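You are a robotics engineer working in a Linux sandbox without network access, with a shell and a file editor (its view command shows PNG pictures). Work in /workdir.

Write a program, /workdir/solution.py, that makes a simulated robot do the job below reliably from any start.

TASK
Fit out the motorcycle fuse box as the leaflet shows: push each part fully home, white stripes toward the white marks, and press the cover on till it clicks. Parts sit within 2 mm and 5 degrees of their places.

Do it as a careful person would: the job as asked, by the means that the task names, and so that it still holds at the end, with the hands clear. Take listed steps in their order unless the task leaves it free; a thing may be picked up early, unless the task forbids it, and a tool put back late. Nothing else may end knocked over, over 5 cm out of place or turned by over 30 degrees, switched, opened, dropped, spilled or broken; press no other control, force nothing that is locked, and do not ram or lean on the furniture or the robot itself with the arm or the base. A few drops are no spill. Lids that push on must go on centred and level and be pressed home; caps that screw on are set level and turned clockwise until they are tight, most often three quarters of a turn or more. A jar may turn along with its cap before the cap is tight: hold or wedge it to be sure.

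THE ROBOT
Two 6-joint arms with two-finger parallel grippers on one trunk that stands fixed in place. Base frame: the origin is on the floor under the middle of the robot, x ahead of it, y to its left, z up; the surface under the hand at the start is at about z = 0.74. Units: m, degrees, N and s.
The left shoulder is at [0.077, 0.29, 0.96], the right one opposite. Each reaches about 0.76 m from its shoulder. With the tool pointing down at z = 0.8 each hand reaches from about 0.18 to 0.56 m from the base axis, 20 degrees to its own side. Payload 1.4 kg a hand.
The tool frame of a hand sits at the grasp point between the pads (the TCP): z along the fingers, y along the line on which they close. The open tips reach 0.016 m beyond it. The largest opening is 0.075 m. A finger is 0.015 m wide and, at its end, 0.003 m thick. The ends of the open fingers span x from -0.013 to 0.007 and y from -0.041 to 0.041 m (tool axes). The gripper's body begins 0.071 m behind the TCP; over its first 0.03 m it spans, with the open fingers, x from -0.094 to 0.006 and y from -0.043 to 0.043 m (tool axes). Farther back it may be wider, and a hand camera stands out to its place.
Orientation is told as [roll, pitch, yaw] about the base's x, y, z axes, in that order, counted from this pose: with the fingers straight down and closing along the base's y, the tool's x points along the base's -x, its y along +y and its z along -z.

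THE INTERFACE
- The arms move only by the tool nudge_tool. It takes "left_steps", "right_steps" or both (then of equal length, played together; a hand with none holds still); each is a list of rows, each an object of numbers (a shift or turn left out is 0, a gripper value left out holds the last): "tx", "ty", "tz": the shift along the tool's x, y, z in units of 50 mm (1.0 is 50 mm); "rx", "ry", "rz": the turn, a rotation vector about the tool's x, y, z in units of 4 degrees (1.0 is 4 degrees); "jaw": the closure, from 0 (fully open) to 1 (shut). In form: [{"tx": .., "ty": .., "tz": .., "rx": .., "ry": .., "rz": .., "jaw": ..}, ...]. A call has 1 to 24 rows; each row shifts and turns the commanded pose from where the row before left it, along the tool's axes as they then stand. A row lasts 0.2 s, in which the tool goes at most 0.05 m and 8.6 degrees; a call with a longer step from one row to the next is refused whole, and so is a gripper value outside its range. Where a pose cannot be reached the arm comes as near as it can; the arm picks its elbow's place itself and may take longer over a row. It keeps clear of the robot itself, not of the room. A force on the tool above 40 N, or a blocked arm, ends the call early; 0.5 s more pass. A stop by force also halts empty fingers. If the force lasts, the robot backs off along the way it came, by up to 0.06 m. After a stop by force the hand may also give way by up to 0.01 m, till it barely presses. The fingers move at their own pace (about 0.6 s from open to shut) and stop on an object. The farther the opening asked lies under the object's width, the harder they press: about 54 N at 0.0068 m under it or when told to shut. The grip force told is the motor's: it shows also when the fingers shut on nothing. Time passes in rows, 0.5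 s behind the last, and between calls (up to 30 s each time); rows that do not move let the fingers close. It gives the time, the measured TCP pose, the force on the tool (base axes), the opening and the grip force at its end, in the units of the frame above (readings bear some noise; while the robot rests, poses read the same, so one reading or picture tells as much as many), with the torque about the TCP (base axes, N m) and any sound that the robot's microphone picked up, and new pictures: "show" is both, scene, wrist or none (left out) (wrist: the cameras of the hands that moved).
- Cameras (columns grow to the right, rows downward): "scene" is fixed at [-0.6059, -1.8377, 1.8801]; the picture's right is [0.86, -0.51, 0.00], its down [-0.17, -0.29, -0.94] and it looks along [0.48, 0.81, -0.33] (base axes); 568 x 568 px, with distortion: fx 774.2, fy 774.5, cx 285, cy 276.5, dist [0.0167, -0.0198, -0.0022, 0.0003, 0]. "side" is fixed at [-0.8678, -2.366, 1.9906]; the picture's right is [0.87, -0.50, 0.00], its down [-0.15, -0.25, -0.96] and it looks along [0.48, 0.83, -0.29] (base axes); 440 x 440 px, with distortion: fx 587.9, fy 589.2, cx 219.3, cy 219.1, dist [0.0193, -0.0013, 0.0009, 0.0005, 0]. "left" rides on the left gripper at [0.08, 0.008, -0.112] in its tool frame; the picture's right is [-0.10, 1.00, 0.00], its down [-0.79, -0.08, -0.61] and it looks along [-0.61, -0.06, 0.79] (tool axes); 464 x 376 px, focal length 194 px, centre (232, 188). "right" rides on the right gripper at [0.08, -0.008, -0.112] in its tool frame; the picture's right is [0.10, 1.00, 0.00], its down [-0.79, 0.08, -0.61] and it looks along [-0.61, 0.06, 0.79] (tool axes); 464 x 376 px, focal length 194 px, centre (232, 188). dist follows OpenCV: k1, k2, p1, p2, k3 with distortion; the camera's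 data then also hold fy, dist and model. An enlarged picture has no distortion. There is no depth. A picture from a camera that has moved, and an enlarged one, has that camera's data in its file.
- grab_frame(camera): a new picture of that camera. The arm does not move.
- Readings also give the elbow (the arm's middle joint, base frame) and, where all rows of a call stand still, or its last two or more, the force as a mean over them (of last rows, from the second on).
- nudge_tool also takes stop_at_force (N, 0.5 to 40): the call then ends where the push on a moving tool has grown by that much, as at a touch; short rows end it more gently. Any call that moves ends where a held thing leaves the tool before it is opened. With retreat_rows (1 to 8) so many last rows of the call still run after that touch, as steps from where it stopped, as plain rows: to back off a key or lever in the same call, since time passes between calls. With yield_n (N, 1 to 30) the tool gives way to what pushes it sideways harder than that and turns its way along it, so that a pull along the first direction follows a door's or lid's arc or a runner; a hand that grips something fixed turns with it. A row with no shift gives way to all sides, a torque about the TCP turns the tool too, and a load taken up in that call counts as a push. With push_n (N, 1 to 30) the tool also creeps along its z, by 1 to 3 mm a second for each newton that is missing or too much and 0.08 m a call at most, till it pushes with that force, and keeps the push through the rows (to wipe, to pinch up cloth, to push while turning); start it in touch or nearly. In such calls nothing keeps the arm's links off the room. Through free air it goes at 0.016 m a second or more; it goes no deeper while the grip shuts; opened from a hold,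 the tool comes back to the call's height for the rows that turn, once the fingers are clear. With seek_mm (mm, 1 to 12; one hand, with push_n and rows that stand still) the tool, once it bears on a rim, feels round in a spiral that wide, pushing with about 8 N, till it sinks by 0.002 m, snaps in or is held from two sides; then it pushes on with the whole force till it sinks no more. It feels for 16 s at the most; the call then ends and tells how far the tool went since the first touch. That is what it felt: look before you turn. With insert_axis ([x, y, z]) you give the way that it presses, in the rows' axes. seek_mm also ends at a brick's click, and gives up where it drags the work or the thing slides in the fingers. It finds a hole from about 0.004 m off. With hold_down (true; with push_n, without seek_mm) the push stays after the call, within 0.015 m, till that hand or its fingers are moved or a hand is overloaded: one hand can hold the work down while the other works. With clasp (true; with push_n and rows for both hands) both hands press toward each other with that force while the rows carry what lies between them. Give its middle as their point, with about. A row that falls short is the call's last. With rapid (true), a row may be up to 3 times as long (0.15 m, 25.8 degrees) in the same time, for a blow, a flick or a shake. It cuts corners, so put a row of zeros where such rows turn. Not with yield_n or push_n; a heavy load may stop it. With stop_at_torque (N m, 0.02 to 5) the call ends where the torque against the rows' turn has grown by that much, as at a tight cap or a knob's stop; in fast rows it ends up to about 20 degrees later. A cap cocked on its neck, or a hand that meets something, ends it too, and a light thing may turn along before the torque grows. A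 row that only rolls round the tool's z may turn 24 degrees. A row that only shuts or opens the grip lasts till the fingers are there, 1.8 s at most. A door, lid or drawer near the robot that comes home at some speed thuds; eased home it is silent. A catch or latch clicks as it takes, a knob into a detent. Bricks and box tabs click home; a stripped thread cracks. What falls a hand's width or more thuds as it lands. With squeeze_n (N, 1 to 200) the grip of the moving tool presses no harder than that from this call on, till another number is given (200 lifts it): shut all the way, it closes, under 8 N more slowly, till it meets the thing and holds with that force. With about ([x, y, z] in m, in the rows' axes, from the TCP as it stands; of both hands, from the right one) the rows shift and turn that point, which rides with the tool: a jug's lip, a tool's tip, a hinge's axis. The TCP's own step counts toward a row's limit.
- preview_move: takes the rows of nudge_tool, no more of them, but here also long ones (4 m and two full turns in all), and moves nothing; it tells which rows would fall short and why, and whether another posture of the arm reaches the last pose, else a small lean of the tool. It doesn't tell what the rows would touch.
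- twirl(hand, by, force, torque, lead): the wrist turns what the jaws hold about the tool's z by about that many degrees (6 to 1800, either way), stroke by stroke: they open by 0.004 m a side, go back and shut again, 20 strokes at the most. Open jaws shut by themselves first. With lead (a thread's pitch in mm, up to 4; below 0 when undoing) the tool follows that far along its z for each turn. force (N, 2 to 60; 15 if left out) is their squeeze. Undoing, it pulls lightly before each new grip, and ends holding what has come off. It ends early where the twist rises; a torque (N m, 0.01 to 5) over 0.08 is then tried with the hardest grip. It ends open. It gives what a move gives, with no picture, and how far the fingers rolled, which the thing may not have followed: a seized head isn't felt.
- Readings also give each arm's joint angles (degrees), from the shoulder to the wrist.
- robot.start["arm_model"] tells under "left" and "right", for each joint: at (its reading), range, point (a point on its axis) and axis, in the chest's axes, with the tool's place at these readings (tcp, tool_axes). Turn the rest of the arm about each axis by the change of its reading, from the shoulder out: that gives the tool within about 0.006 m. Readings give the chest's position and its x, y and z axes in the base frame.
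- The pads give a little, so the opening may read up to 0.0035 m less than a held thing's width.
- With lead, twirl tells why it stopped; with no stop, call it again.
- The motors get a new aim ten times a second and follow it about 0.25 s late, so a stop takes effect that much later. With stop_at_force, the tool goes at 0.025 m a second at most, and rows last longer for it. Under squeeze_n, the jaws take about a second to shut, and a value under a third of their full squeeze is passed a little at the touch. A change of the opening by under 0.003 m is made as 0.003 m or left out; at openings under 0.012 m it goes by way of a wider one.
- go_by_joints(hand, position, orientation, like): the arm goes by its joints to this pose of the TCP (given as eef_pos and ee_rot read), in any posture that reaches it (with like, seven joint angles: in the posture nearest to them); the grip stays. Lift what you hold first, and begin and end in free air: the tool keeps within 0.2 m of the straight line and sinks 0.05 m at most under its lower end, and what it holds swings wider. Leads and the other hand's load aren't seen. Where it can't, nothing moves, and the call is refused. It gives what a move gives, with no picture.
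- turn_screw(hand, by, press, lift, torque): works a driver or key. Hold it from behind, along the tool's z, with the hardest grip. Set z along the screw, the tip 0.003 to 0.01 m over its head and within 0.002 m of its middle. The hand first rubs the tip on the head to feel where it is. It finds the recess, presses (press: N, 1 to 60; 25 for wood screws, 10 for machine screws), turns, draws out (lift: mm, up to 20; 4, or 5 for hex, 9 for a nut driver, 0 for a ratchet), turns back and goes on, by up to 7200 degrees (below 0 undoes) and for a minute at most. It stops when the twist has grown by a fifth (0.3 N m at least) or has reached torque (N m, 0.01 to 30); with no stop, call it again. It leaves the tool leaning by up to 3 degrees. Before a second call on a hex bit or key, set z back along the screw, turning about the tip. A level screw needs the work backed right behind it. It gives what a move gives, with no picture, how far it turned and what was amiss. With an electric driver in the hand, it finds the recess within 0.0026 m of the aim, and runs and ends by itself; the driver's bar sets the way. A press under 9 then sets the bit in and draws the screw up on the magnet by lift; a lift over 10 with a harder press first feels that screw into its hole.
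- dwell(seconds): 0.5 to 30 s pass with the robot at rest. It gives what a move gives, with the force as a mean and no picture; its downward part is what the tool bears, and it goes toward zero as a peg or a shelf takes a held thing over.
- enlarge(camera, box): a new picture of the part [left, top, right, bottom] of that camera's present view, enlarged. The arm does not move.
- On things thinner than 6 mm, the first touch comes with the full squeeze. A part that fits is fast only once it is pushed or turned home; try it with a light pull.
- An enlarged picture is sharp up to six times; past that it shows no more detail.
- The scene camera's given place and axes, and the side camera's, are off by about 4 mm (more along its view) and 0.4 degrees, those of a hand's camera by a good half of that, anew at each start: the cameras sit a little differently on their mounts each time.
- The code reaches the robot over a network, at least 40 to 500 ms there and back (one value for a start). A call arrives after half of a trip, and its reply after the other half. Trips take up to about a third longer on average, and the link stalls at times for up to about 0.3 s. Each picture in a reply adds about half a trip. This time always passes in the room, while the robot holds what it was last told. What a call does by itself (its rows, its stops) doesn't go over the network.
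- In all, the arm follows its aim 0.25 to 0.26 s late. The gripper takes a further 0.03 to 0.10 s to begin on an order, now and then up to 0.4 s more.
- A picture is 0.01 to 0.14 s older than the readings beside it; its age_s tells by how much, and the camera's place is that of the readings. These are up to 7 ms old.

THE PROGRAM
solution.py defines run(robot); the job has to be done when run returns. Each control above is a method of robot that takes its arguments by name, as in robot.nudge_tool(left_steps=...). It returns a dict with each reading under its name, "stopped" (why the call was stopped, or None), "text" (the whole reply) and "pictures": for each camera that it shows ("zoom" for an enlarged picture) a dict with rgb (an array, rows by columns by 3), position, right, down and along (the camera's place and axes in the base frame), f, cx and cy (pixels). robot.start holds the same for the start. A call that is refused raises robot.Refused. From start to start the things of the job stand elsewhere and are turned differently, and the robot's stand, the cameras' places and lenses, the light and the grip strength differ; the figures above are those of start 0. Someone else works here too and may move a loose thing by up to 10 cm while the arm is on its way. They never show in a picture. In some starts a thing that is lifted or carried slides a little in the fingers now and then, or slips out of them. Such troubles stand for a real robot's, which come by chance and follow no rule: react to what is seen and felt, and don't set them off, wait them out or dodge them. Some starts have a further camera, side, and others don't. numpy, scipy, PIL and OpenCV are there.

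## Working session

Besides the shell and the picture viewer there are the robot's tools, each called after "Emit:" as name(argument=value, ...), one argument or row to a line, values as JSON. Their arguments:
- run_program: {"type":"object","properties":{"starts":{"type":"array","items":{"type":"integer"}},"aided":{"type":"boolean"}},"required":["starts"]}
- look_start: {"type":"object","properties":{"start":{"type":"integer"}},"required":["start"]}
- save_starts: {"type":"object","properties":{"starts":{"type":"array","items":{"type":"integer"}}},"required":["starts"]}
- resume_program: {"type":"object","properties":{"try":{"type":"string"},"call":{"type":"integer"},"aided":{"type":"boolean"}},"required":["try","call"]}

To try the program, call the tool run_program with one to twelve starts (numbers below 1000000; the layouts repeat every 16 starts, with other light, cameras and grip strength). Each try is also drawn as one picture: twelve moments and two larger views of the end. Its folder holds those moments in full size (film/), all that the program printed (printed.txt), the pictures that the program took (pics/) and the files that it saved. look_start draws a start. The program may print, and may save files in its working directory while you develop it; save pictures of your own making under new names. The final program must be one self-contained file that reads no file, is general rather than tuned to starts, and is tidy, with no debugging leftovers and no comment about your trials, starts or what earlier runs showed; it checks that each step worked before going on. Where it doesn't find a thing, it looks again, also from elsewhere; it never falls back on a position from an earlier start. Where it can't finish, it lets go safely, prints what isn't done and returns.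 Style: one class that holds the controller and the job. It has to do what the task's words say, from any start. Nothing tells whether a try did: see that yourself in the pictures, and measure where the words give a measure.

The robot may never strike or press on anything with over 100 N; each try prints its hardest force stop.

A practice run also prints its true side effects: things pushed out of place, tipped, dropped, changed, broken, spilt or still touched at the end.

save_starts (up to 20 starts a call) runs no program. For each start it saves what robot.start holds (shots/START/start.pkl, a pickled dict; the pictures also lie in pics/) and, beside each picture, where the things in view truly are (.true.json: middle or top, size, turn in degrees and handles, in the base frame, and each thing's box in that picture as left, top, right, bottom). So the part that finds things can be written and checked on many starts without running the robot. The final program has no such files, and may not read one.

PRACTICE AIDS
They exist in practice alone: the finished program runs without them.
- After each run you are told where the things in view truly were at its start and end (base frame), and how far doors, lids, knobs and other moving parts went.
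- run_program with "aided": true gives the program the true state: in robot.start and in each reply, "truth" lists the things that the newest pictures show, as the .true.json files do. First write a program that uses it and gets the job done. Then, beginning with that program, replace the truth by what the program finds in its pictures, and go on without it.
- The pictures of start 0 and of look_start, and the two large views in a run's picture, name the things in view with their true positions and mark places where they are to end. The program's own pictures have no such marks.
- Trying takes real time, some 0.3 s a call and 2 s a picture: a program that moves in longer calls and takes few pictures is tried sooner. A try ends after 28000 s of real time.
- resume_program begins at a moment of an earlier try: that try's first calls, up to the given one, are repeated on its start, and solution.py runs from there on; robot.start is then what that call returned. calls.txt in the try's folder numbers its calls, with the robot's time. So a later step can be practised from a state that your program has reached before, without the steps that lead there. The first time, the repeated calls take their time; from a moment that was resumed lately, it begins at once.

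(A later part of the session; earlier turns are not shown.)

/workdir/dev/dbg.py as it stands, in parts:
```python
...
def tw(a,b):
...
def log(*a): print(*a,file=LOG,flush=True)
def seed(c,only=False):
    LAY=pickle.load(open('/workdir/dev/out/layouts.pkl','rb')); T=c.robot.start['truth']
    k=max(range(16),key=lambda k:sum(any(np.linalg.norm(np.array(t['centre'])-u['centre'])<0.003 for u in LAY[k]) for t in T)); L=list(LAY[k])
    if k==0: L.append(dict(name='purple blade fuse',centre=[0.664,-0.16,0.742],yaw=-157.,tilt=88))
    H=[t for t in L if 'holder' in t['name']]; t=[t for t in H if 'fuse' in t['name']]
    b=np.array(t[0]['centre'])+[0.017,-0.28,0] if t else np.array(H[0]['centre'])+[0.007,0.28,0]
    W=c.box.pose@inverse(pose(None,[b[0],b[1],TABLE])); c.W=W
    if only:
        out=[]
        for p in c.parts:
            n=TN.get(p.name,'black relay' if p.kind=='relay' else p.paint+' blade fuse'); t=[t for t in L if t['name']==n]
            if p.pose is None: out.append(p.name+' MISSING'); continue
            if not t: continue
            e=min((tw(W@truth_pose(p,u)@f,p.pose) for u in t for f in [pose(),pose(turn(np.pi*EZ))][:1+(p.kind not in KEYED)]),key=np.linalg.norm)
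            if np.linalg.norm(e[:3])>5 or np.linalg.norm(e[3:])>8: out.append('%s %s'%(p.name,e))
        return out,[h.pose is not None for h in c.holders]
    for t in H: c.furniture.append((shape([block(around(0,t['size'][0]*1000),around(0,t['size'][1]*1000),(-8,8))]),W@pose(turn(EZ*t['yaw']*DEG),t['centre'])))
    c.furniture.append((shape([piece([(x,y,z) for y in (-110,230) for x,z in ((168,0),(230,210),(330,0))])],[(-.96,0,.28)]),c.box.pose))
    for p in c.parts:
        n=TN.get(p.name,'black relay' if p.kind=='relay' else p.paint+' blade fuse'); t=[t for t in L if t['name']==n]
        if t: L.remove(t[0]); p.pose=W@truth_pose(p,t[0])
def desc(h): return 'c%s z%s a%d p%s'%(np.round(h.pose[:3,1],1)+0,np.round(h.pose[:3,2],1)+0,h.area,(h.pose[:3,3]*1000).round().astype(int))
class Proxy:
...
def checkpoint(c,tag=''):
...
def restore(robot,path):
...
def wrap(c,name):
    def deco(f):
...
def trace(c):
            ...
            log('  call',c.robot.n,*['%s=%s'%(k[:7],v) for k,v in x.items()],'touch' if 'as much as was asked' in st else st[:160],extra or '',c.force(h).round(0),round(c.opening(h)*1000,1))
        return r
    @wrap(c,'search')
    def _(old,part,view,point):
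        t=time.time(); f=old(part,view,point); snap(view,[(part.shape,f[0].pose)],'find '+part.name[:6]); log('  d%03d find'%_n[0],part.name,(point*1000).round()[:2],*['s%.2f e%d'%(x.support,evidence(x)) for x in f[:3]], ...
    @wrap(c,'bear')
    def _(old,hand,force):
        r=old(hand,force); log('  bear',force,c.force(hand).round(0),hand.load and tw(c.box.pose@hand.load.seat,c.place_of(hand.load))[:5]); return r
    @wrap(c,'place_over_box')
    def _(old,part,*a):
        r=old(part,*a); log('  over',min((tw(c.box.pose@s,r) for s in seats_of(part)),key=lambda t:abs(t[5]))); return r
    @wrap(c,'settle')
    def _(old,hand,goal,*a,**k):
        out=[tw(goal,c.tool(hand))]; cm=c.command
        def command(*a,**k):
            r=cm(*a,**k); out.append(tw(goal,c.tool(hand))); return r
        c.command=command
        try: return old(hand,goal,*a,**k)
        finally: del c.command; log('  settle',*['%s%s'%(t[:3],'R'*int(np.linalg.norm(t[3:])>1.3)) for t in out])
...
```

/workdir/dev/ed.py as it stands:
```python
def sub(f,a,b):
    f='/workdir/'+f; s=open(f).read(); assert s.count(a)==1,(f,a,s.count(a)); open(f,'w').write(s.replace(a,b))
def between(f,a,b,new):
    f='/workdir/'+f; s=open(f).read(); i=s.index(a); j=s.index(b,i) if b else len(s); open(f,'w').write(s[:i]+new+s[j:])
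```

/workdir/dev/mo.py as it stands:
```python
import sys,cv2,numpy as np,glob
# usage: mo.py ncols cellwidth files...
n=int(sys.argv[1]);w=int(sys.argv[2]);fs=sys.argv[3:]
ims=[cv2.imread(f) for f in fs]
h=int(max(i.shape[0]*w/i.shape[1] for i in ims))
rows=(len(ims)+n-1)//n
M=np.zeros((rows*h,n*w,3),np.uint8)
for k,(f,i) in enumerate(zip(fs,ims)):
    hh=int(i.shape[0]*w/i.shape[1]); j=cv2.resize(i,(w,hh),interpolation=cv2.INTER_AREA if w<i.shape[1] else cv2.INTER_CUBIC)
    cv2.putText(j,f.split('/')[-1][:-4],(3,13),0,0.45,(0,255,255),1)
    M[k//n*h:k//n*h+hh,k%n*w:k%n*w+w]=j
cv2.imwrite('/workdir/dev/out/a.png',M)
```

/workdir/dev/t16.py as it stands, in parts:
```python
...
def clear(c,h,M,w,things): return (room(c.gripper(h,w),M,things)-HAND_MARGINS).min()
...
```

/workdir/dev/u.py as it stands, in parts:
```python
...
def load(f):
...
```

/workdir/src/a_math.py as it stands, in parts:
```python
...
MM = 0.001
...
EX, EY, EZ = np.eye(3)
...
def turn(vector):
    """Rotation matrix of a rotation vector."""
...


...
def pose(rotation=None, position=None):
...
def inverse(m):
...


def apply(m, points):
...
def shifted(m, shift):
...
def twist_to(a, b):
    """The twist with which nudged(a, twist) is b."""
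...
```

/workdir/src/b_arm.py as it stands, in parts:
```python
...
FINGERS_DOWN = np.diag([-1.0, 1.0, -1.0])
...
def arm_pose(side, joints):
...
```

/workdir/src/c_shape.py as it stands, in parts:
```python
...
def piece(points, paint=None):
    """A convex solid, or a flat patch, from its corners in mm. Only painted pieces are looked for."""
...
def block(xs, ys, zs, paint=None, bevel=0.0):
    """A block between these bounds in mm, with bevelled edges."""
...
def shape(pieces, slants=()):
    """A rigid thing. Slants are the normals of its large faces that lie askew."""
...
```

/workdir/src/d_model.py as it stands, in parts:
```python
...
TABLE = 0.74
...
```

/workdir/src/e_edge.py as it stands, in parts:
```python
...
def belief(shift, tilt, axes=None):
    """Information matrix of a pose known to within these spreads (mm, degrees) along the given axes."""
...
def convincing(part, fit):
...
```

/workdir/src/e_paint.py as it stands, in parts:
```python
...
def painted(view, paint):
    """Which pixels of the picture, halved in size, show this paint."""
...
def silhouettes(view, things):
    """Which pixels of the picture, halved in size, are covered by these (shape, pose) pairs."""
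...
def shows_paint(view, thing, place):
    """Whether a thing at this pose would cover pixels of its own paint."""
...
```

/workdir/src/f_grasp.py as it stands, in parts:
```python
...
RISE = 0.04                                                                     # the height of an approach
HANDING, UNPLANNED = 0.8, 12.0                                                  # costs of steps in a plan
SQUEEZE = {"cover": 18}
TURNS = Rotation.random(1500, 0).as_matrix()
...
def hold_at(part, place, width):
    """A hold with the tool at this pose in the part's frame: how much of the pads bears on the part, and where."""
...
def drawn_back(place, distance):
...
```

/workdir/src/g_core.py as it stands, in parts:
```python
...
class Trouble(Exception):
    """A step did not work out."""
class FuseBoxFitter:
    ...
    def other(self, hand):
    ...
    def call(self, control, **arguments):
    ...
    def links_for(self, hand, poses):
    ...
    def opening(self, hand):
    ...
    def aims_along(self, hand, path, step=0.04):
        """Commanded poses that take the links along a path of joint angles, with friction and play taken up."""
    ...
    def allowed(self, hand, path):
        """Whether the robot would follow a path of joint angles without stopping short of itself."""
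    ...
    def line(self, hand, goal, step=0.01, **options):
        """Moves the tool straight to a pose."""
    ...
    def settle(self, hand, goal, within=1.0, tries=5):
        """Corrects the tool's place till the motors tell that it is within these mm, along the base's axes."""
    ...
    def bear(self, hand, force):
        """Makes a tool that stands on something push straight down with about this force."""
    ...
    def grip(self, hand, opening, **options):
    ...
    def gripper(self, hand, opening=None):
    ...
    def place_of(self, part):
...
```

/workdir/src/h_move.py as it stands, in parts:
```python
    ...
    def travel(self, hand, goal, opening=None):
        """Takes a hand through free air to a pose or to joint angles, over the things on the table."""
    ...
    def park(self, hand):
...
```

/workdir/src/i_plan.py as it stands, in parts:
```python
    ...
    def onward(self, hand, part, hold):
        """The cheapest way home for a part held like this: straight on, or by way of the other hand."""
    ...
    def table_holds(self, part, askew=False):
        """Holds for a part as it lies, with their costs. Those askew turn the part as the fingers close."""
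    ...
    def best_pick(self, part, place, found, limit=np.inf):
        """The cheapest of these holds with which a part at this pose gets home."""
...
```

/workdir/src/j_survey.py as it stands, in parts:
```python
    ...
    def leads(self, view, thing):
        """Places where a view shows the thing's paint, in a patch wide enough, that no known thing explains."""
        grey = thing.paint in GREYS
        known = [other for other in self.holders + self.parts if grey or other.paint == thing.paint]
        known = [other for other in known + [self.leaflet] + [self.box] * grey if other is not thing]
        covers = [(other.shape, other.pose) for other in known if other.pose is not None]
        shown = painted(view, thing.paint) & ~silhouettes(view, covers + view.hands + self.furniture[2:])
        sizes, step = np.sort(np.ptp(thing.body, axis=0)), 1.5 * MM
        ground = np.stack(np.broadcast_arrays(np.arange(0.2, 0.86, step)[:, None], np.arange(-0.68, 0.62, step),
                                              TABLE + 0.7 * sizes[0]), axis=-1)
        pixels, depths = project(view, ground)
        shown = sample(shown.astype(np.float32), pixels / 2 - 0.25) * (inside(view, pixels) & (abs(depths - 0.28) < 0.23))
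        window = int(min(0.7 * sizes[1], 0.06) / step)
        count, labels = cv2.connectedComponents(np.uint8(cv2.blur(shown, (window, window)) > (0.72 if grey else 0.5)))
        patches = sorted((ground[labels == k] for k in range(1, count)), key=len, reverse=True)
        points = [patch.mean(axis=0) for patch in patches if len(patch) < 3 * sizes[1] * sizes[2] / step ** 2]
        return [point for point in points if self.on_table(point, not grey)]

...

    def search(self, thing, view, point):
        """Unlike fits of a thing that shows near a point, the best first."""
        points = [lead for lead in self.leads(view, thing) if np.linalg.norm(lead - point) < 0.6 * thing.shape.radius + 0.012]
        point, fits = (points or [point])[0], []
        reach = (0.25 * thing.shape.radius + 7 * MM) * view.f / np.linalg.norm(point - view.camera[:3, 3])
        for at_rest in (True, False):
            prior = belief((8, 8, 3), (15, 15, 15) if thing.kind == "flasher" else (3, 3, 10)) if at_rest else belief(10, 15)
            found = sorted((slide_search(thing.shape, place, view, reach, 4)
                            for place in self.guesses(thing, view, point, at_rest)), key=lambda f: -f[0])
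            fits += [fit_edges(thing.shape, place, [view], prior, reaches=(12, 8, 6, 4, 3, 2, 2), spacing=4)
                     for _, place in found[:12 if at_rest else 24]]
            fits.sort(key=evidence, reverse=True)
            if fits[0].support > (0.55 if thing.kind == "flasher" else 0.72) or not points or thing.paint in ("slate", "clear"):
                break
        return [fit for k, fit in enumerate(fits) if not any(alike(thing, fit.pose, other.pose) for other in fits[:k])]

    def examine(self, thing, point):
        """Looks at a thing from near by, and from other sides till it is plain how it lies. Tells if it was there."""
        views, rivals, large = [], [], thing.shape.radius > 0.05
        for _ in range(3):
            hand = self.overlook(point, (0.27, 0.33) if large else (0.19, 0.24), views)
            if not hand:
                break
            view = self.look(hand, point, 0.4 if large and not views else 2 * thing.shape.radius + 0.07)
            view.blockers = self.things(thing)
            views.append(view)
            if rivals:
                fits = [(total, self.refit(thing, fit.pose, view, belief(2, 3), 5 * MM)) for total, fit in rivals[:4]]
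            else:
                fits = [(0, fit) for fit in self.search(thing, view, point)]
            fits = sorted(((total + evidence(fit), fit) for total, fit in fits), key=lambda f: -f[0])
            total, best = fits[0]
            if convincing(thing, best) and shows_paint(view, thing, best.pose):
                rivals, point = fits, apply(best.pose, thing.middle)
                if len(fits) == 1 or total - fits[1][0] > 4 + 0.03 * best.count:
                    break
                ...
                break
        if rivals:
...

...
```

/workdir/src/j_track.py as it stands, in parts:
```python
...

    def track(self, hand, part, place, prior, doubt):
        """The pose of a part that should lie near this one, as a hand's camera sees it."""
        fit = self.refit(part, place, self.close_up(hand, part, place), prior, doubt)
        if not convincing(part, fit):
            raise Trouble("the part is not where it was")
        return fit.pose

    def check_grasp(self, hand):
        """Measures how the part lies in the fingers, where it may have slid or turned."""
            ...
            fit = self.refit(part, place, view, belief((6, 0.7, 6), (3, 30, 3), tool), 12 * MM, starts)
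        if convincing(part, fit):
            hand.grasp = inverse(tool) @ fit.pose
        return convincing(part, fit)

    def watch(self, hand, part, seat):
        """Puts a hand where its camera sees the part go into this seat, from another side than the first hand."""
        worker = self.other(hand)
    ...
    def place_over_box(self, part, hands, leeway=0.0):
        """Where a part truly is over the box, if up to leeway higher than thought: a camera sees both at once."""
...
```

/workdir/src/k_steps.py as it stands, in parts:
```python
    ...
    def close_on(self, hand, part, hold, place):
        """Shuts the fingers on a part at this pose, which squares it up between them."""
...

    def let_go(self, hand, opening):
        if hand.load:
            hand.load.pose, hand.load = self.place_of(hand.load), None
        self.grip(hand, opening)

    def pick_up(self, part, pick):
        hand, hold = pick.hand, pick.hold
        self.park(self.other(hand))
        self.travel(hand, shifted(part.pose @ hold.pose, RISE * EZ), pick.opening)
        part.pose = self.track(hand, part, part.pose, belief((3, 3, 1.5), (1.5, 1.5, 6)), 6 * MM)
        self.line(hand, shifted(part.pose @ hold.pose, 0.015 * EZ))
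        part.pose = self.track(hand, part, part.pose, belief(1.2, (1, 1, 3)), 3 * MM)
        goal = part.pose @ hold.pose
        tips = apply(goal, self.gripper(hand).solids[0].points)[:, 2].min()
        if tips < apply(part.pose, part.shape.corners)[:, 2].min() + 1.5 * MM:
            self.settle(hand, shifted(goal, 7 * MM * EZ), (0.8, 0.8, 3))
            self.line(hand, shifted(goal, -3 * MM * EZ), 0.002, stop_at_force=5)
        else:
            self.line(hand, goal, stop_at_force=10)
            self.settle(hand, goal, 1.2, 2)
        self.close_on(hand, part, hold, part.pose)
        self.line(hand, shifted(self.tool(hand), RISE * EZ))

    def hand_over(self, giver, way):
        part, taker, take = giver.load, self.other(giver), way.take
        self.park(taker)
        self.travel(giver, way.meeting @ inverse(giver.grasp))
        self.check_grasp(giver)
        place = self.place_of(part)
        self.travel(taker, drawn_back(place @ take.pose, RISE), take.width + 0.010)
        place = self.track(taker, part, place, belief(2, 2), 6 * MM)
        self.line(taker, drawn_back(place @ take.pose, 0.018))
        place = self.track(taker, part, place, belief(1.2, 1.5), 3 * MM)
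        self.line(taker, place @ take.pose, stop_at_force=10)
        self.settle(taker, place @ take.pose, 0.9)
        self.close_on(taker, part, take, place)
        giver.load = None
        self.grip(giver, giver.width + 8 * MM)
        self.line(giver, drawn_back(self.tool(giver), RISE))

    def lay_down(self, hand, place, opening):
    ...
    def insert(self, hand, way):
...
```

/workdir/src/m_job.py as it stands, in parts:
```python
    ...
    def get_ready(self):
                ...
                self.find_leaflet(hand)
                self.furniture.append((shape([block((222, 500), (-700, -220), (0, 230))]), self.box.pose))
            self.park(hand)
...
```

```bash
cd /workdir; cut -c1-150 runs/028_start52/trace.txt; grep -c find runs/028_start49/trace.txt; grep -v find runs/028_start49/trace.txt | cut -c1-120
```

```text
  d001 find relay holder [592 170] s0.73 e45 s0.53 e12 n161 up [0 0 1] z-18 True 0s
  d002 find cover [452 -162] s0.99 e53 n100 up [0 0 1] z-6 True 0s
  d003 find start relay [581 -216] s0.92 e82 s0.70 e45 s0.65 e34 n175 up [-0.1 -1 -0.1] z-2 True 1s
  d004 find green fuse [479 -34] s0.96 e55 s0.52 e6 n109 up [0 -1 0] z-1 True 1s
  d005 find orange fuse [396 -17] s0.94 e48 s0.60 e16 s0.30 e-15 n98 up [0 -1 0] z0 True 0s
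  d006 find yellow fuse [542 85] s0.95 e55 s0.46 e1 s0.23 e-21 n111 up [0 1 0] z-0 True 0s
  d007 find purple fuse [712 49] s0.86 e43 s0.55 e9 n104 up [0 -1 0] z-2 True 0s
  d008 find flasher [711 138] s0.81 e44 s0.73 e26 s0.65 e19 n170 up [-0.3 -0.9 0] z-4 True 1s
  d009 find red fuse [377 95] s0.94 e52 s0.58 e12 s0.33 e-11 n108 up [0 -1 0] z-2 True 1s
  d010 find fuse holder [587 -389] s0.72 e39 s0.65 e27 n149 up [0 -0.1 1] z-2 True 0s
  d011 find ignition module [669 -243] s0.91 e80 s0.73 e49 s0.62 e32 n174 up [0.8 0 0.5] z-0 True 5s
  d012 find lights relay [482 -386] s0.03 e-56 s0.04 e-59 s0.04 e-60 n135 up [0 1 0] z6 False 1s
  d013 find lights relay [435 -319] s0.85 e60 s0.74 e48 s0.73 e44 n151 up [0 -1 0] z-1 True 1s
  d014 find blue fuse [679 -235] s0.72 e5 s0.25 e-4 n21 up [0 1 0] z2 True 1s
  d015 find diode [458 319] s0.87 e48 s0.68 e25 s0.58 e15 n114 up [1 0 0] z-2 True 1s
  d016 find blue fuse [731 240] s0.96 e55 s0.55 e10 n109 up [0 1 0] z-0 True 1s
  d017 review s0.41 n162 [1.8 1.9 -0.8 -1.4 2.2 -0.2]
  d018 find fan relay [812 -390] s0.48 e5 s0.43 e-3 s0.37 e-10 n161 up [0.8 -0.3 -0.5] z9 True 6s
  d019 find fan relay [812 -390] s0.51 e8 s0.47 e3 s0.46 e2 n157 up [-1 0 0] z1 True 1s
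  d020 find fan relay [812 -390] s0.38 e-9 s0.36 e-12 s0.36 e-13 n126 up [0 1 0] z8 True 6s
  d021 find fan relay [503 -470] s0.92 e72 s0.76 e53 s0.72 e42 n154 up [0 -1 0] z-1 True 1s
## call 163 ready
25
## call 189 ready
```

```bash
cd /workdir; R=runs/028_start52; python3 dev/mo.py 4 464 $R/d003* $R/d011* $R/d014* $R/d008* $R/d002* $R/d017* $R/d018* $R/d013*
```

```text
(no output)
```

View /workdir/dev/out/a.png

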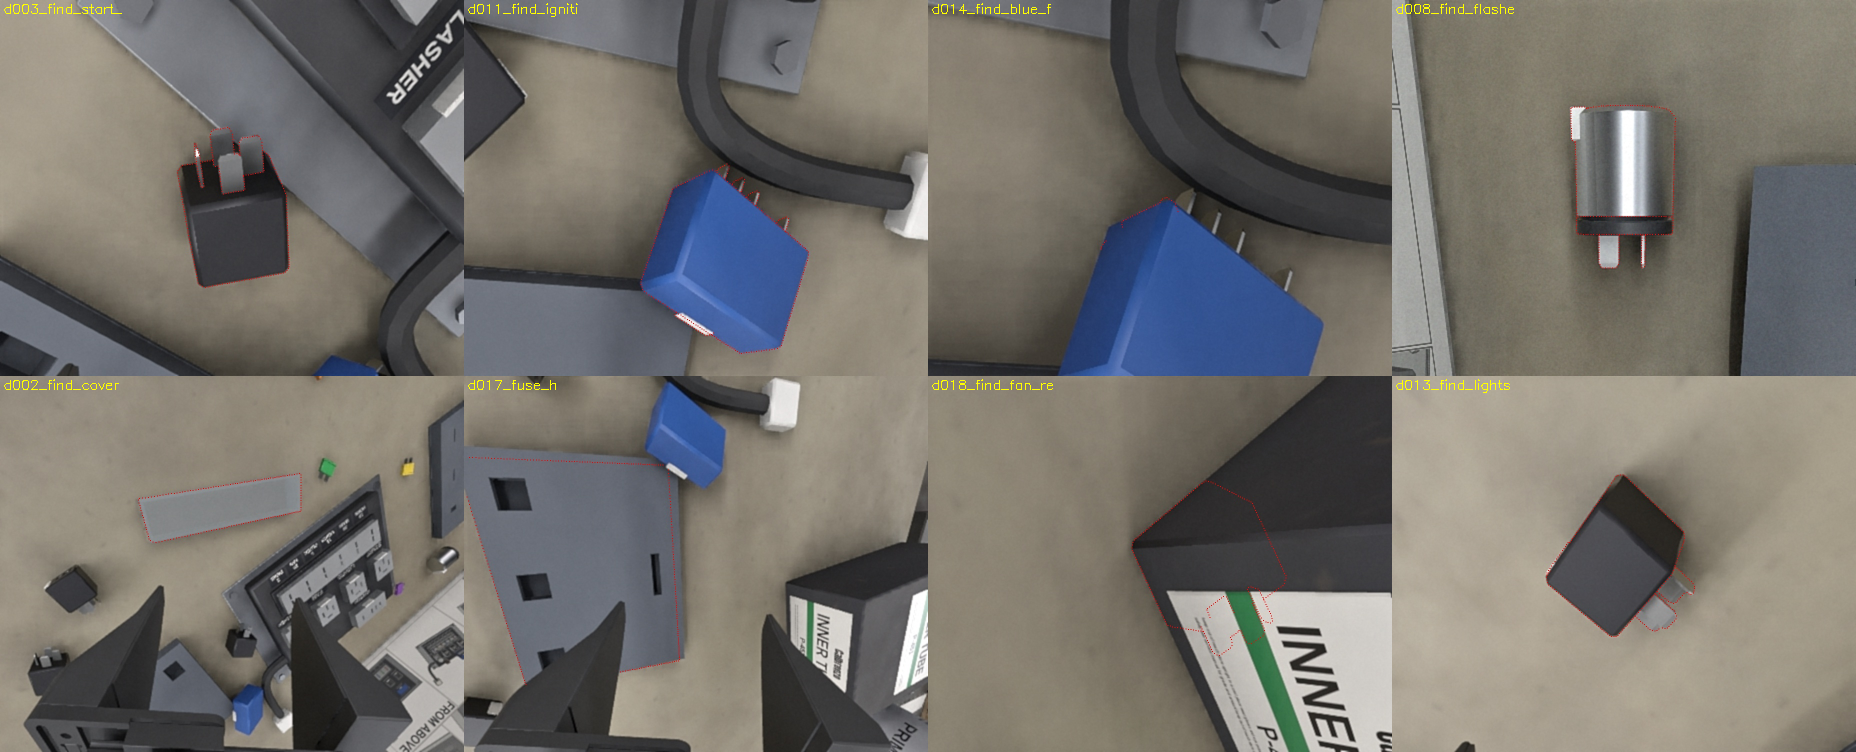

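```bash
cd /workdir; python3 - <<'E'
import sys; sys.path.insert(0,'dev')
from ed import *
sub('src/m_job.py','block((222, 500)','block((203, 500)')
sub('src/j_survey.py','''            prior = belief((8, 8, 3), (15, 15, 15) if thing.kind == "flasher" else (3, 3, 10)) if at_rest else belief(10, 15)
''','''            prior = belief((8, 8, 3), 15 if thing.kind == "flasher" else (3, 3, 10)) if at_rest else belief(10, 15)
            if thing.shape.radius > 0.05:
                prior = belief((8, 8, 0.4), (0.2, 0.2, 10))
''')
sub('src/j_survey.py','''            if convincing(thing, best) and shows_paint(view, thing, best.pose):
''','''            if (best.count > 45 and best.support > LEAST_SUPPORT.get(thing.paint, 0.64) and shows_paint(view, thing, best.pose)
                    and apply(best.pose, thing.shape.corners)[:, 2].min() > TABLE - 7 * MM):
''')
sub('src/f_grasp.py','SQUEEZE =','LEAST_SUPPORT = {"can": 0.52, "slate": 0.8}                                      # of a fit, for a thing to count as found\nSQUEEZE =')
sub('src/j_survey.py','''    def search(self, thing, view, point):
''','''    def search(self, thing, view, point):
''')
sub('src/j_survey.py','''shown = painted(view, thing.paint) & ~silhouettes(view, covers + view.hands + self.furniture[2:])''','''covered = silhouettes(view, covers + view.hands + self.furniture[2:]).astype(np.uint8)
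        shown = painted(view, thing.paint) & (cv2.dilate(covered, np.ones((3, 3))) == 0)''')

between('src/j_track.py','    def check_grasp(','        place = self.place_of(part)\n        view = self.close_up','''    def still_holds(self, hand):
        return self.opening(hand) > max(0.4 * hand.width, hand.width - 5.5 * MM)

    def check_grasp(self, hand):
        """Measures how the part lies in the fingers, where it may have slid or turned."""
        part, tool = hand.load, self.tool(hand)
        if not self.still_holds(hand):
            raise Trouble("the part has left the fingers")
''')
between('src/k_steps.py','    def let_go(',None,'''    def let_go(self, hand, opening):
        if hand.load:
            hand.load.pose, hand.load = self.place_of(hand.load), None
        self.grip(hand, opening)

    def lift(self, hand, height=RISE):
        self.line(hand, shifted(self.tool(hand), height * EZ))

    def lower(self, hand, height):
        """Takes the tool straight down to about this height, unless it comes to bear on something first."""
        for _ in range(3):
            drop = self.tool(hand)[2, 3] - height
            if (drop < 0.8 * MM or self.force(hand)[2] > 9
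                    or self.line(hand, shifted(self.tool(hand), -drop * EZ), 0.002, stop_at_force=16)):
                return

    def come_down_on(self, part, pick):
        """Brings open fingers round a part on the table, by eye."""
        hand, hold = pick.hand, pick.hold
        self.park(self.other(hand))
        self.travel(hand, shifted(part.pose @ hold.pose, RISE * EZ), pick.opening)
        part.pose = self.track(hand, part, part.pose, belief((3, 3, 1.5), (1.5, 1.5, 6)), 7 * MM)
        self.line(hand, shifted(part.pose @ hold.pose, 0.016 * EZ), stop_at_force=20)
        part.pose = self.track(hand, part, part.pose, belief(1.2, (1, 1, 3)), 3 * MM)
        goal = part.pose @ hold.pose
        tips = apply(goal, self.gripper(hand).solids[0].points)[:, 2].min()
        on_table = tips < apply(part.pose, part.shape.corners)[:, 2].min() + 1.5 * MM
        self.settle(hand, shifted(goal, 10 * MM * EZ), (1, 1, 4))
        self.lower(hand, goal[2, 3] - 2 * MM * on_table)
        if not on_table:
            self.settle(hand, goal, (1.2, 1.2, 1.8), 3)
        if self.tool(hand)[2, 3] > goal[2, 3] + 4 * MM:
            raise Trouble("the fingers came down on something")

    def pick_up(self, part, pick):
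        self.come_down_on(part, pick)
        self.close_on(pick.hand, part, pick.hold, part.pose)
        self.lift(pick.hand)

    def hand_over(self, giver, way):
        part, taker, take = giver.load, self.other(giver), way.take
        self.park(taker)
        self.travel(giver, way.meeting @ inverse(giver.grasp))
        self.check_grasp(giver)
        self.travel(taker, drawn_back(self.place_of(part) @ take.pose, RISE), take.width + 0.010)
        if not self.allowed(taker, [self.links_for(taker, drawn_back(self.place_of(part) @ take.pose, -4 * MM))]):
            raise Trouble("the arms would meet")
        place = self.track(taker, part, self.place_of(part), belief(2, 2), 7 * MM)
        giver.grasp = inverse(self.tool(giver)) @ place
        self.line(taker, drawn_back(place @ take.pose, 0.018))
        place = self.track(taker, part, self.place_of(part), belief(1.2, 1.5), 3 * MM, sure=False)
        giver.grasp = inverse(self.tool(giver)) @ place
        self.line(taker, place @ take.pose, stop_at_force=18)
        for _ in range(2):
            self.settle(taker, self.place_of(part) @ take.pose, 1.0, 3)
        self.close_on(taker, part, take, self.place_of(part))
        giver.load = None
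        self.grip(giver, giver.width + 8 * MM)
        self.line(giver, drawn_back(self.tool(giver), RISE))

    def lay_down(self, hand, place, opening):
        goal = place @ inverse(hand.grasp)
        self.park(self.other(hand))
        self.travel(hand, shifted(goal, RISE * EZ))
        self.line(hand, shifted(goal, 8 * MM * EZ), stop_at_force=16)
        self.lower(hand, goal[2, 3] - MM)
        part = hand.load
        self.let_go(hand, opening)
        part.pose = place
        self.lift(hand)

    def snapped(self):
        return any("snap" in sound or "click" in sound for sound in self.heard)

    def push(self, hand, most):
        """Pushes down harder and harder till something snaps home, then eases off."""
        try:
            for force in range(14, most + 1, 4):
                if not self.snapped():
                    self.bear(hand, force)
        except Trouble:
            pass
        for _ in range(3):
            if self.force(hand)[2] > 6:
                self.bear(hand, 2)

    def measure_over(self, hand, seat, cameras, leeway=0.0):
        """Measures the held part over its seat. Gives the twist from the seat to the part."""
        place = self.place_over_box(hand.load, cameras, leeway)
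        hand.grasp = inverse(self.tool(hand)) @ place
        return twist_to(seat, place)

    def rub(self, hand, seat):
        """Moves a part that stands on its socket round over the slots, bearing on it lightly."""
        start = self.tool(hand)
        middle = np.r_[(seat @ inverse(hand.grasp))[:2, 3], start[2, 3]]
        shares = np.linspace(0, 1, 20)
        rounds = [middle + (2.2 * np.sin(2.6 * s) * turn(13 * s * EZ) @ EX - 3 * s * EZ) * MM for s in shares]
        path = self.links_for(hand, np.array([pose(start[:3, :3], point) for point in rounds]))
        self.command(hand, self.aims_along(hand, path), stop_at_force=20)

    def seek(self, hand, seat):
        down = self.tool(hand)[:3, :3].T @ -EZ
        self.call("nudge_tool", **{hand.name + "_steps": [{}] * 3}, push_n=7, seek_mm=3, insert_axis=list(map(float, down)))
        for _ in range(3):
            if self.force(hand)[2] > 6:
                self.bear(hand, 2)
''')
sub('src/j_track.py','''    def track(self, hand, part, place, prior, doubt):''','''    def track(self, hand, part, place, prior, doubt, sure=True):''')
sub('src/j_track.py','''        if not convincing(part, fit):
            raise Trouble("the part is not where it was")
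        return fit.pose
''','''        if convincing(part, fit):
            return fit.pose
        if sure:
            raise Trouble("the part is not where it was")
        return place
''')
s=open('dev/dbg.py').read()
s=s.replace("c.furniture.append((shape([piece([(x,y,z) for y in (-110,230)","0 and c.furniture.append((shape([piece([(x,y,z) for y in (-110,230)")
s=s.replace("""    @wrap(c,'place_over_box')
    def _(old,part,*a):
        r=old(part,*a); log""","""    @wrap(c,'place_over_box')
    def _(old,part,*a):
        r=old(part,*a); log""")
open('dev/dbg.py','w').write(s)
E
cat > dev/e19.py <<'E'
def run(robot):
    c=restore(robot,'/workdir/runs/028_start49/state_0189.pkl'); trace(c); rng=np.random.default_rng(0)
    for p in (c.parts[7],c.parts[2]):
        if p.kind=='relay': p.pose=min((q.pose for q in c.parts[2:5]),key=lambda M:M[0,3])
        F=c.table_holds(p); b=c.best_pick(p,p.pose,F); log('==',p.name,b.hand.name,desc(b.hold),round(b.cost,1)); c.pick_up(p,b); h=b.hand
        for k in range(3):
            c.check_grasp(h); hold=hold_at(p,inverse(h.grasp),h.width); way=c.onward(h,p,hold); log('held',desc(hold),round(way.cost,1))
            if way.take is None: break
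            c.hand_over(h,way); h=c.other(h)
        w=c.other(h); c.park(w); c.travel(h,shifted(way.seat,(p.length+0.02)*EZ)@inverse(h.grasp)); cams=[h]+[w]*c.watch(w,p,way.seat)
        above=shifted(way.seat,(p.length+3*MM)*EZ); c.line(h,above@inverse(h.grasp)); c.measure_over(h,way.seat,cams); checkpoint(c,'over')
        for k in range(12):
            a=k*2.4; off=np.r_[np.cos(a),np.sin(a),0]*1.8*MM
            c.settle(h,shifted(above,off)@inverse(h.grasp),(0.8,0.8,2)); c.lower(h,(shifted(way.seat,(p.length-2.5*MM)*EZ)@inverse(h.grasp))[2,3])
            m0=tw(way.seat,c.place_over_box(p,cams,6*MM)); f0=c.force(h).round(); c.heard.clear(); t=c.reading['clock']
            (c.rub if k%2 else c.seek)(h,way.seat)
            m1=tw(way.seat,c.place_over_box(p,cams,6*MM)); log('>>','rub' if k%2 else 'seek',m0[:3],f0,'->',m1,c.force(h).round(),c.heard,round(c.reading['clock']-t))
            c.lift(h,0.012); h.aim=arm_pose(h.side,h.motors+h.wound); c.line(h,above@inverse(h.grasp)); c.measure_over(h,way.seat,cams)
        c.lift(h); c.park(w); c.travel(h,pose(FINGERS_DOWN,(0.3,0.3*h.side,0.79))); c.let_go(h,0.075); c.lift(h); c.park(h)
E
./mk dev/dbg.py dev/e19.py
```

```text
(no output)
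```

Emit:
resume_program(
  try="028_start49",
  call=189,
)

```text
start 49: the program crashed; ended at 702 s after 243 calls; force stops 0; side effects: none; picture: runs/029_start49/film.png
truly, at the start (base frame, m): red blade fuse middle [0.494, 0.194, 0.742], turned -45.0 degrees; green blade fuse middle [0.436, 0.206, 0.742], turned 146.0 degrees; blue blade fuse middle [0.435, 0.034, 0.742], turned -157.0 degrees; orange blade fuse middle [0.393, 0.008, 0.742], turned -108.0 degrees; yellow blade fuse middle [0.326, 0.086, 0.742], turned -91.0 degrees; purple blade fuse middle [0.588, 0.494, 0.742], turned -82.0 degrees; black relay middle [0.686, -0.206, 0.754], turned 66.0 degrees; black relay middle [0.689, 0.013, 0.754], turned -58.0 degrees; black relay middle [0.376, -0.327, 0.754], turned -136.0 degrees; flasher can middle [0.32, 0.161, 0.755], turned -173.0 degrees; ignition module middle [0.59, -0.25, 0.772], turned -90.0 degrees; brown diode middle [0.38, 0.358, 0.746], turned -161.0 degrees; clear fuse cover middle [0.356, -0.097, 0.752], turned -126.0 degrees; fuse holder middle [0.535, 0.31, 0.748], turned -90.0 degrees; relay holder middle [0.545, -0.25, 0.748], turned -90.0 degrees
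truly, at the end (base frame, m): red blade fuse middle [0.494, 0.194, 0.742], turned -45.0 degrees; green blade fuse middle [0.274, -0.278, 0.742], turned -91.0 degrees; blue blade fuse middle [0.435, 0.034, 0.742], turned -157.0 degrees; orange blade fuse middle [0.393, 0.008, 0.742], turned -108.0 degrees; yellow blade fuse middle [0.326, 0.086, 0.742], turned -91.0 degrees; purple blade fuse middle [0.588, 0.494, 0.742], turned -82.0 degrees; black relay middle [0.686, -0.206, 0.754], turned 66.0 degrees; black relay middle [0.689, 0.013, 0.754], turned -58.0 degrees; black relay middle [0.376, -0.327, 0.754], turned -136.0 degrees; flasher can middle [0.32, 0.161, 0.755], turned -173.0 degrees; ignition module middle [0.59, -0.25, 0.772], turned -90.0 degrees; brown diode middle [0.38, 0.358, 0.746], turned -161.0 degrees; clear fuse cover middle [0.356, -0.097, 0.752], turned -126.0 degrees; relay holder middle [0.545, -0.25, 0.748], turned -90.0 degrees; fuse holder middle [0.535, 0.31, 0.748], turned -90.0 degrees
Traceback (most recent call last):
  File "solution.py", line 1847, in run
    F=c.table_holds(p); b=c.best_pick(p,p.pose,F); log('==',p.name,b.hand.name,desc(b.hold),round(b.cost,1)); c.pick_up(p,b); h=b.hand
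                                                                                                              ~~~~~~~~~^^^^^
  File "solution.py", line 1646, in pick_up
    self.come_down_on(part, pick)
    ~~~~~~~~~~~~~~~~~^^^^^^^^^^^^
  File "solution.py", line 1632, in come_down_on
    part.pose = self.track(hand, part, part.pose, belief((3, 3, 1.5), (1.5, 1.5, 6)), 7 * MM)
                ~~~~~~~~~~^^^^^^^^^^^^^^^^^^^^^^^^^^^^^^^^^^^^^^^^^^^^^^^^^^^^^^^^^^^^^^^^^^^
  File "solution.py", line 1526, in track
    raise Trouble("the part is not where it was")
<run_path>.Trouble: the part is not where it was
```

```bash
cd /workdir; grep -v 'settle\|place_o\|  over' runs/029_start49/trace.txt | cut -c1-190
```

```text
== green fuse left c[1 0 0] z[0 -0.7 0.7] a15 p[ 0 14 -3] 5.6
  d001 track s0.84 n123 [0.1 0.5 -0.7 0.2 0 -0.2]
  d002 track s0.78 n130 [-0.2 -0.8 -0.7 0.1 0.4 -0.1]
  call 202 stop_at=16 touch  [-10 3 15] 32.3
  d003 shut at [-1.1 0.2 0 -0.3 0.2 -0.3] [-10 3 15] 17.0
  d004 check_g s0.70 n109 [-1 0 0.5 0.3 -0.1 0]
held c[1 0 0] z[0 -0.7 0.7] a17 p[ 1 14 -2] 3.6
  d005 check_g s0.74 n110 [-1 -1.8 0 -0.8 -0.1 -1.4]
  d006 track s0.94 n54 [0.1 0 -2 1.3 0.2 -0.4]
  d007 track s0.89 n57 [-0.1 0.4 0 0.3 -0.3 -0.1]
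  d008 shut at [-0.4 0.8 0.3 0.2 -0.6 1.1] [1 -1 -1] 4.4
  d009 check_g s0.94 n67 [1.3 2.3 0.7 0 0.4 -4.5]
held c[0 -1 -0.1] z[-0.6 0.1 -0.8] a28 p[ 5 -1 24] 2.3
## call 235 over
  call 246 push_n=7 seek_mm=3 insert_=[0.5738670167887365, 0.0328628797432972, 0.8182888720842865]  ['the right tool went since the first touch: [-0.0017, -0.0019, 0.0]'] [-1 0 8] 4.4
  bear 2 [1 1 2] [-1.6 -6.3 7.8 -2.4 -0.8]
>> seek [3.1 -0.5 7.1] [-3 0 13] -> [-2.1 -6.5 7.2 -0.7 -1.9 -0.8] [1 1 2] [] 19
>> rub [-0.2 0.3 5.6] [-1 1 10] -> [-0.1 0.3 5.5 -0.5 -0.6 0.1] [-5 -4 5] [] 6
  call 278 push_n=7 seek_mm=3 insert_=[0.576361058672598, 0.008347602212549545, 0.8171525240633492]  ['the right tool went since the first touch: [0.0, 0.0005, -0.0011]'] [0 0 7] 4.4
  bear 2 [2 -2 2] [3.9 2.1 5.3 -10.4 -1.3]
>> seek [4.9 -0.9 7.1] [-1 0 8] -> [6.4 0 7.4 0.6 -7.7 -3.2] [2 -2 2] [] 20
>> rub [1.4 0.3 6.2] [-2 1 10] -> [1.4 0.4 6 -1.4 -0.6 0.2] [-2 -1 9] [] 6
  call 305 push_n=7 seek_mm=3 insert_=[0.5591160231296396, -0.005463912687896361, 0.8290714193227474]  ['the right tool went since the first touch: [0.0, -0.0005, -0.0013]'] [-2 -1 8] 4.1
  bear 2 [0 -1 -3] [-0.3 0.1 5.9 2.6 3.2]
>> seek [-1.7 0.2 6.4] [0 -1 4] -> [-0.9 0 5 1.2 -1.6 -0.2] [0 -1 -3] [] 19
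>> rub [1.3 0.3 6.1] [-1 1 7] -> [1.3 0.3 6 -0.8 -1 0.4] [-5 -4 3] [] 6
  call 333 push_n=7 seek_mm=3 insert_=[0.560160997581085, 0.0201442872848493, 0.8281387954194326]  ['the right tool went since the first touch: [-0.0002, -0.0004, -0.0013]'] [-3 -1 8] 4.4
  bear 2 [0 0 0] [1.1 0.8 5.4 1.7 -0.9]
>> seek [0.4 0.5 6.2] [-2 -2 6] -> [0.6 0.4 4.9 -1.1 -1 0.6] [0 0 0] [] 19
>> rub [0.8 0.2 6] [-1 0 7] -> [0.8 0.2 5.6 0 -0.5 0] [-2 0 9] [] 6
  call 365 push_n=7 seek_mm=3 insert_=[0.5644598226437995, -0.010581490766720736, 0.8253927190580761]  ['the right tool went since the first touch: [-0.0002, 0.0, -0.0003]'] [-4 -1 8] 4.1
  bear 2 [-4 -4 0] [2.5 0 6.6 -0.1 -0.3]
>> seek [1.5 0.3 6.3] [-2 0 8] -> [1.4 0.3 6 -0.7 0.1 0] [-4 -4 0] [] 19
>> rub [-0.7 0.2 5.8] [0 1 9] -> [-0.6 0.3 5.6 -1.2 0.1 -0.7] [-5 -4 5] [] 6
  call 399 push_n=7 seek_mm=3 insert_=[0.5770492016356275, -0.009457028805630296, 0.816654629263714]  ['the right tool went since the first touch: [-0.0005, 0.0, 0.0]'] [-1 0 8] 4.1
  bear 2 [-1 -1 2] [2.7 0.6 6 -4.6 -2.2]
>> seek [4 -0.7 7] [-3 -2 8] -> [4 -0.2 7.4 1.3 -3.1 -1.5] [-1 -1 2] [] 19
>> rub [0.5 0.3 6] [-6 -3 8] -> [0.7 0.2 5.3 -0.5 -0.1 -0.4] [-5 -2 8] [] 6
== start relay right c[-1 0 0] z[0 1 0.2] a237 p[  0 -12   3] 1.9
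  d084 track s0.94 n9 [0.3 -0.1 0 0 0 1.7]
```

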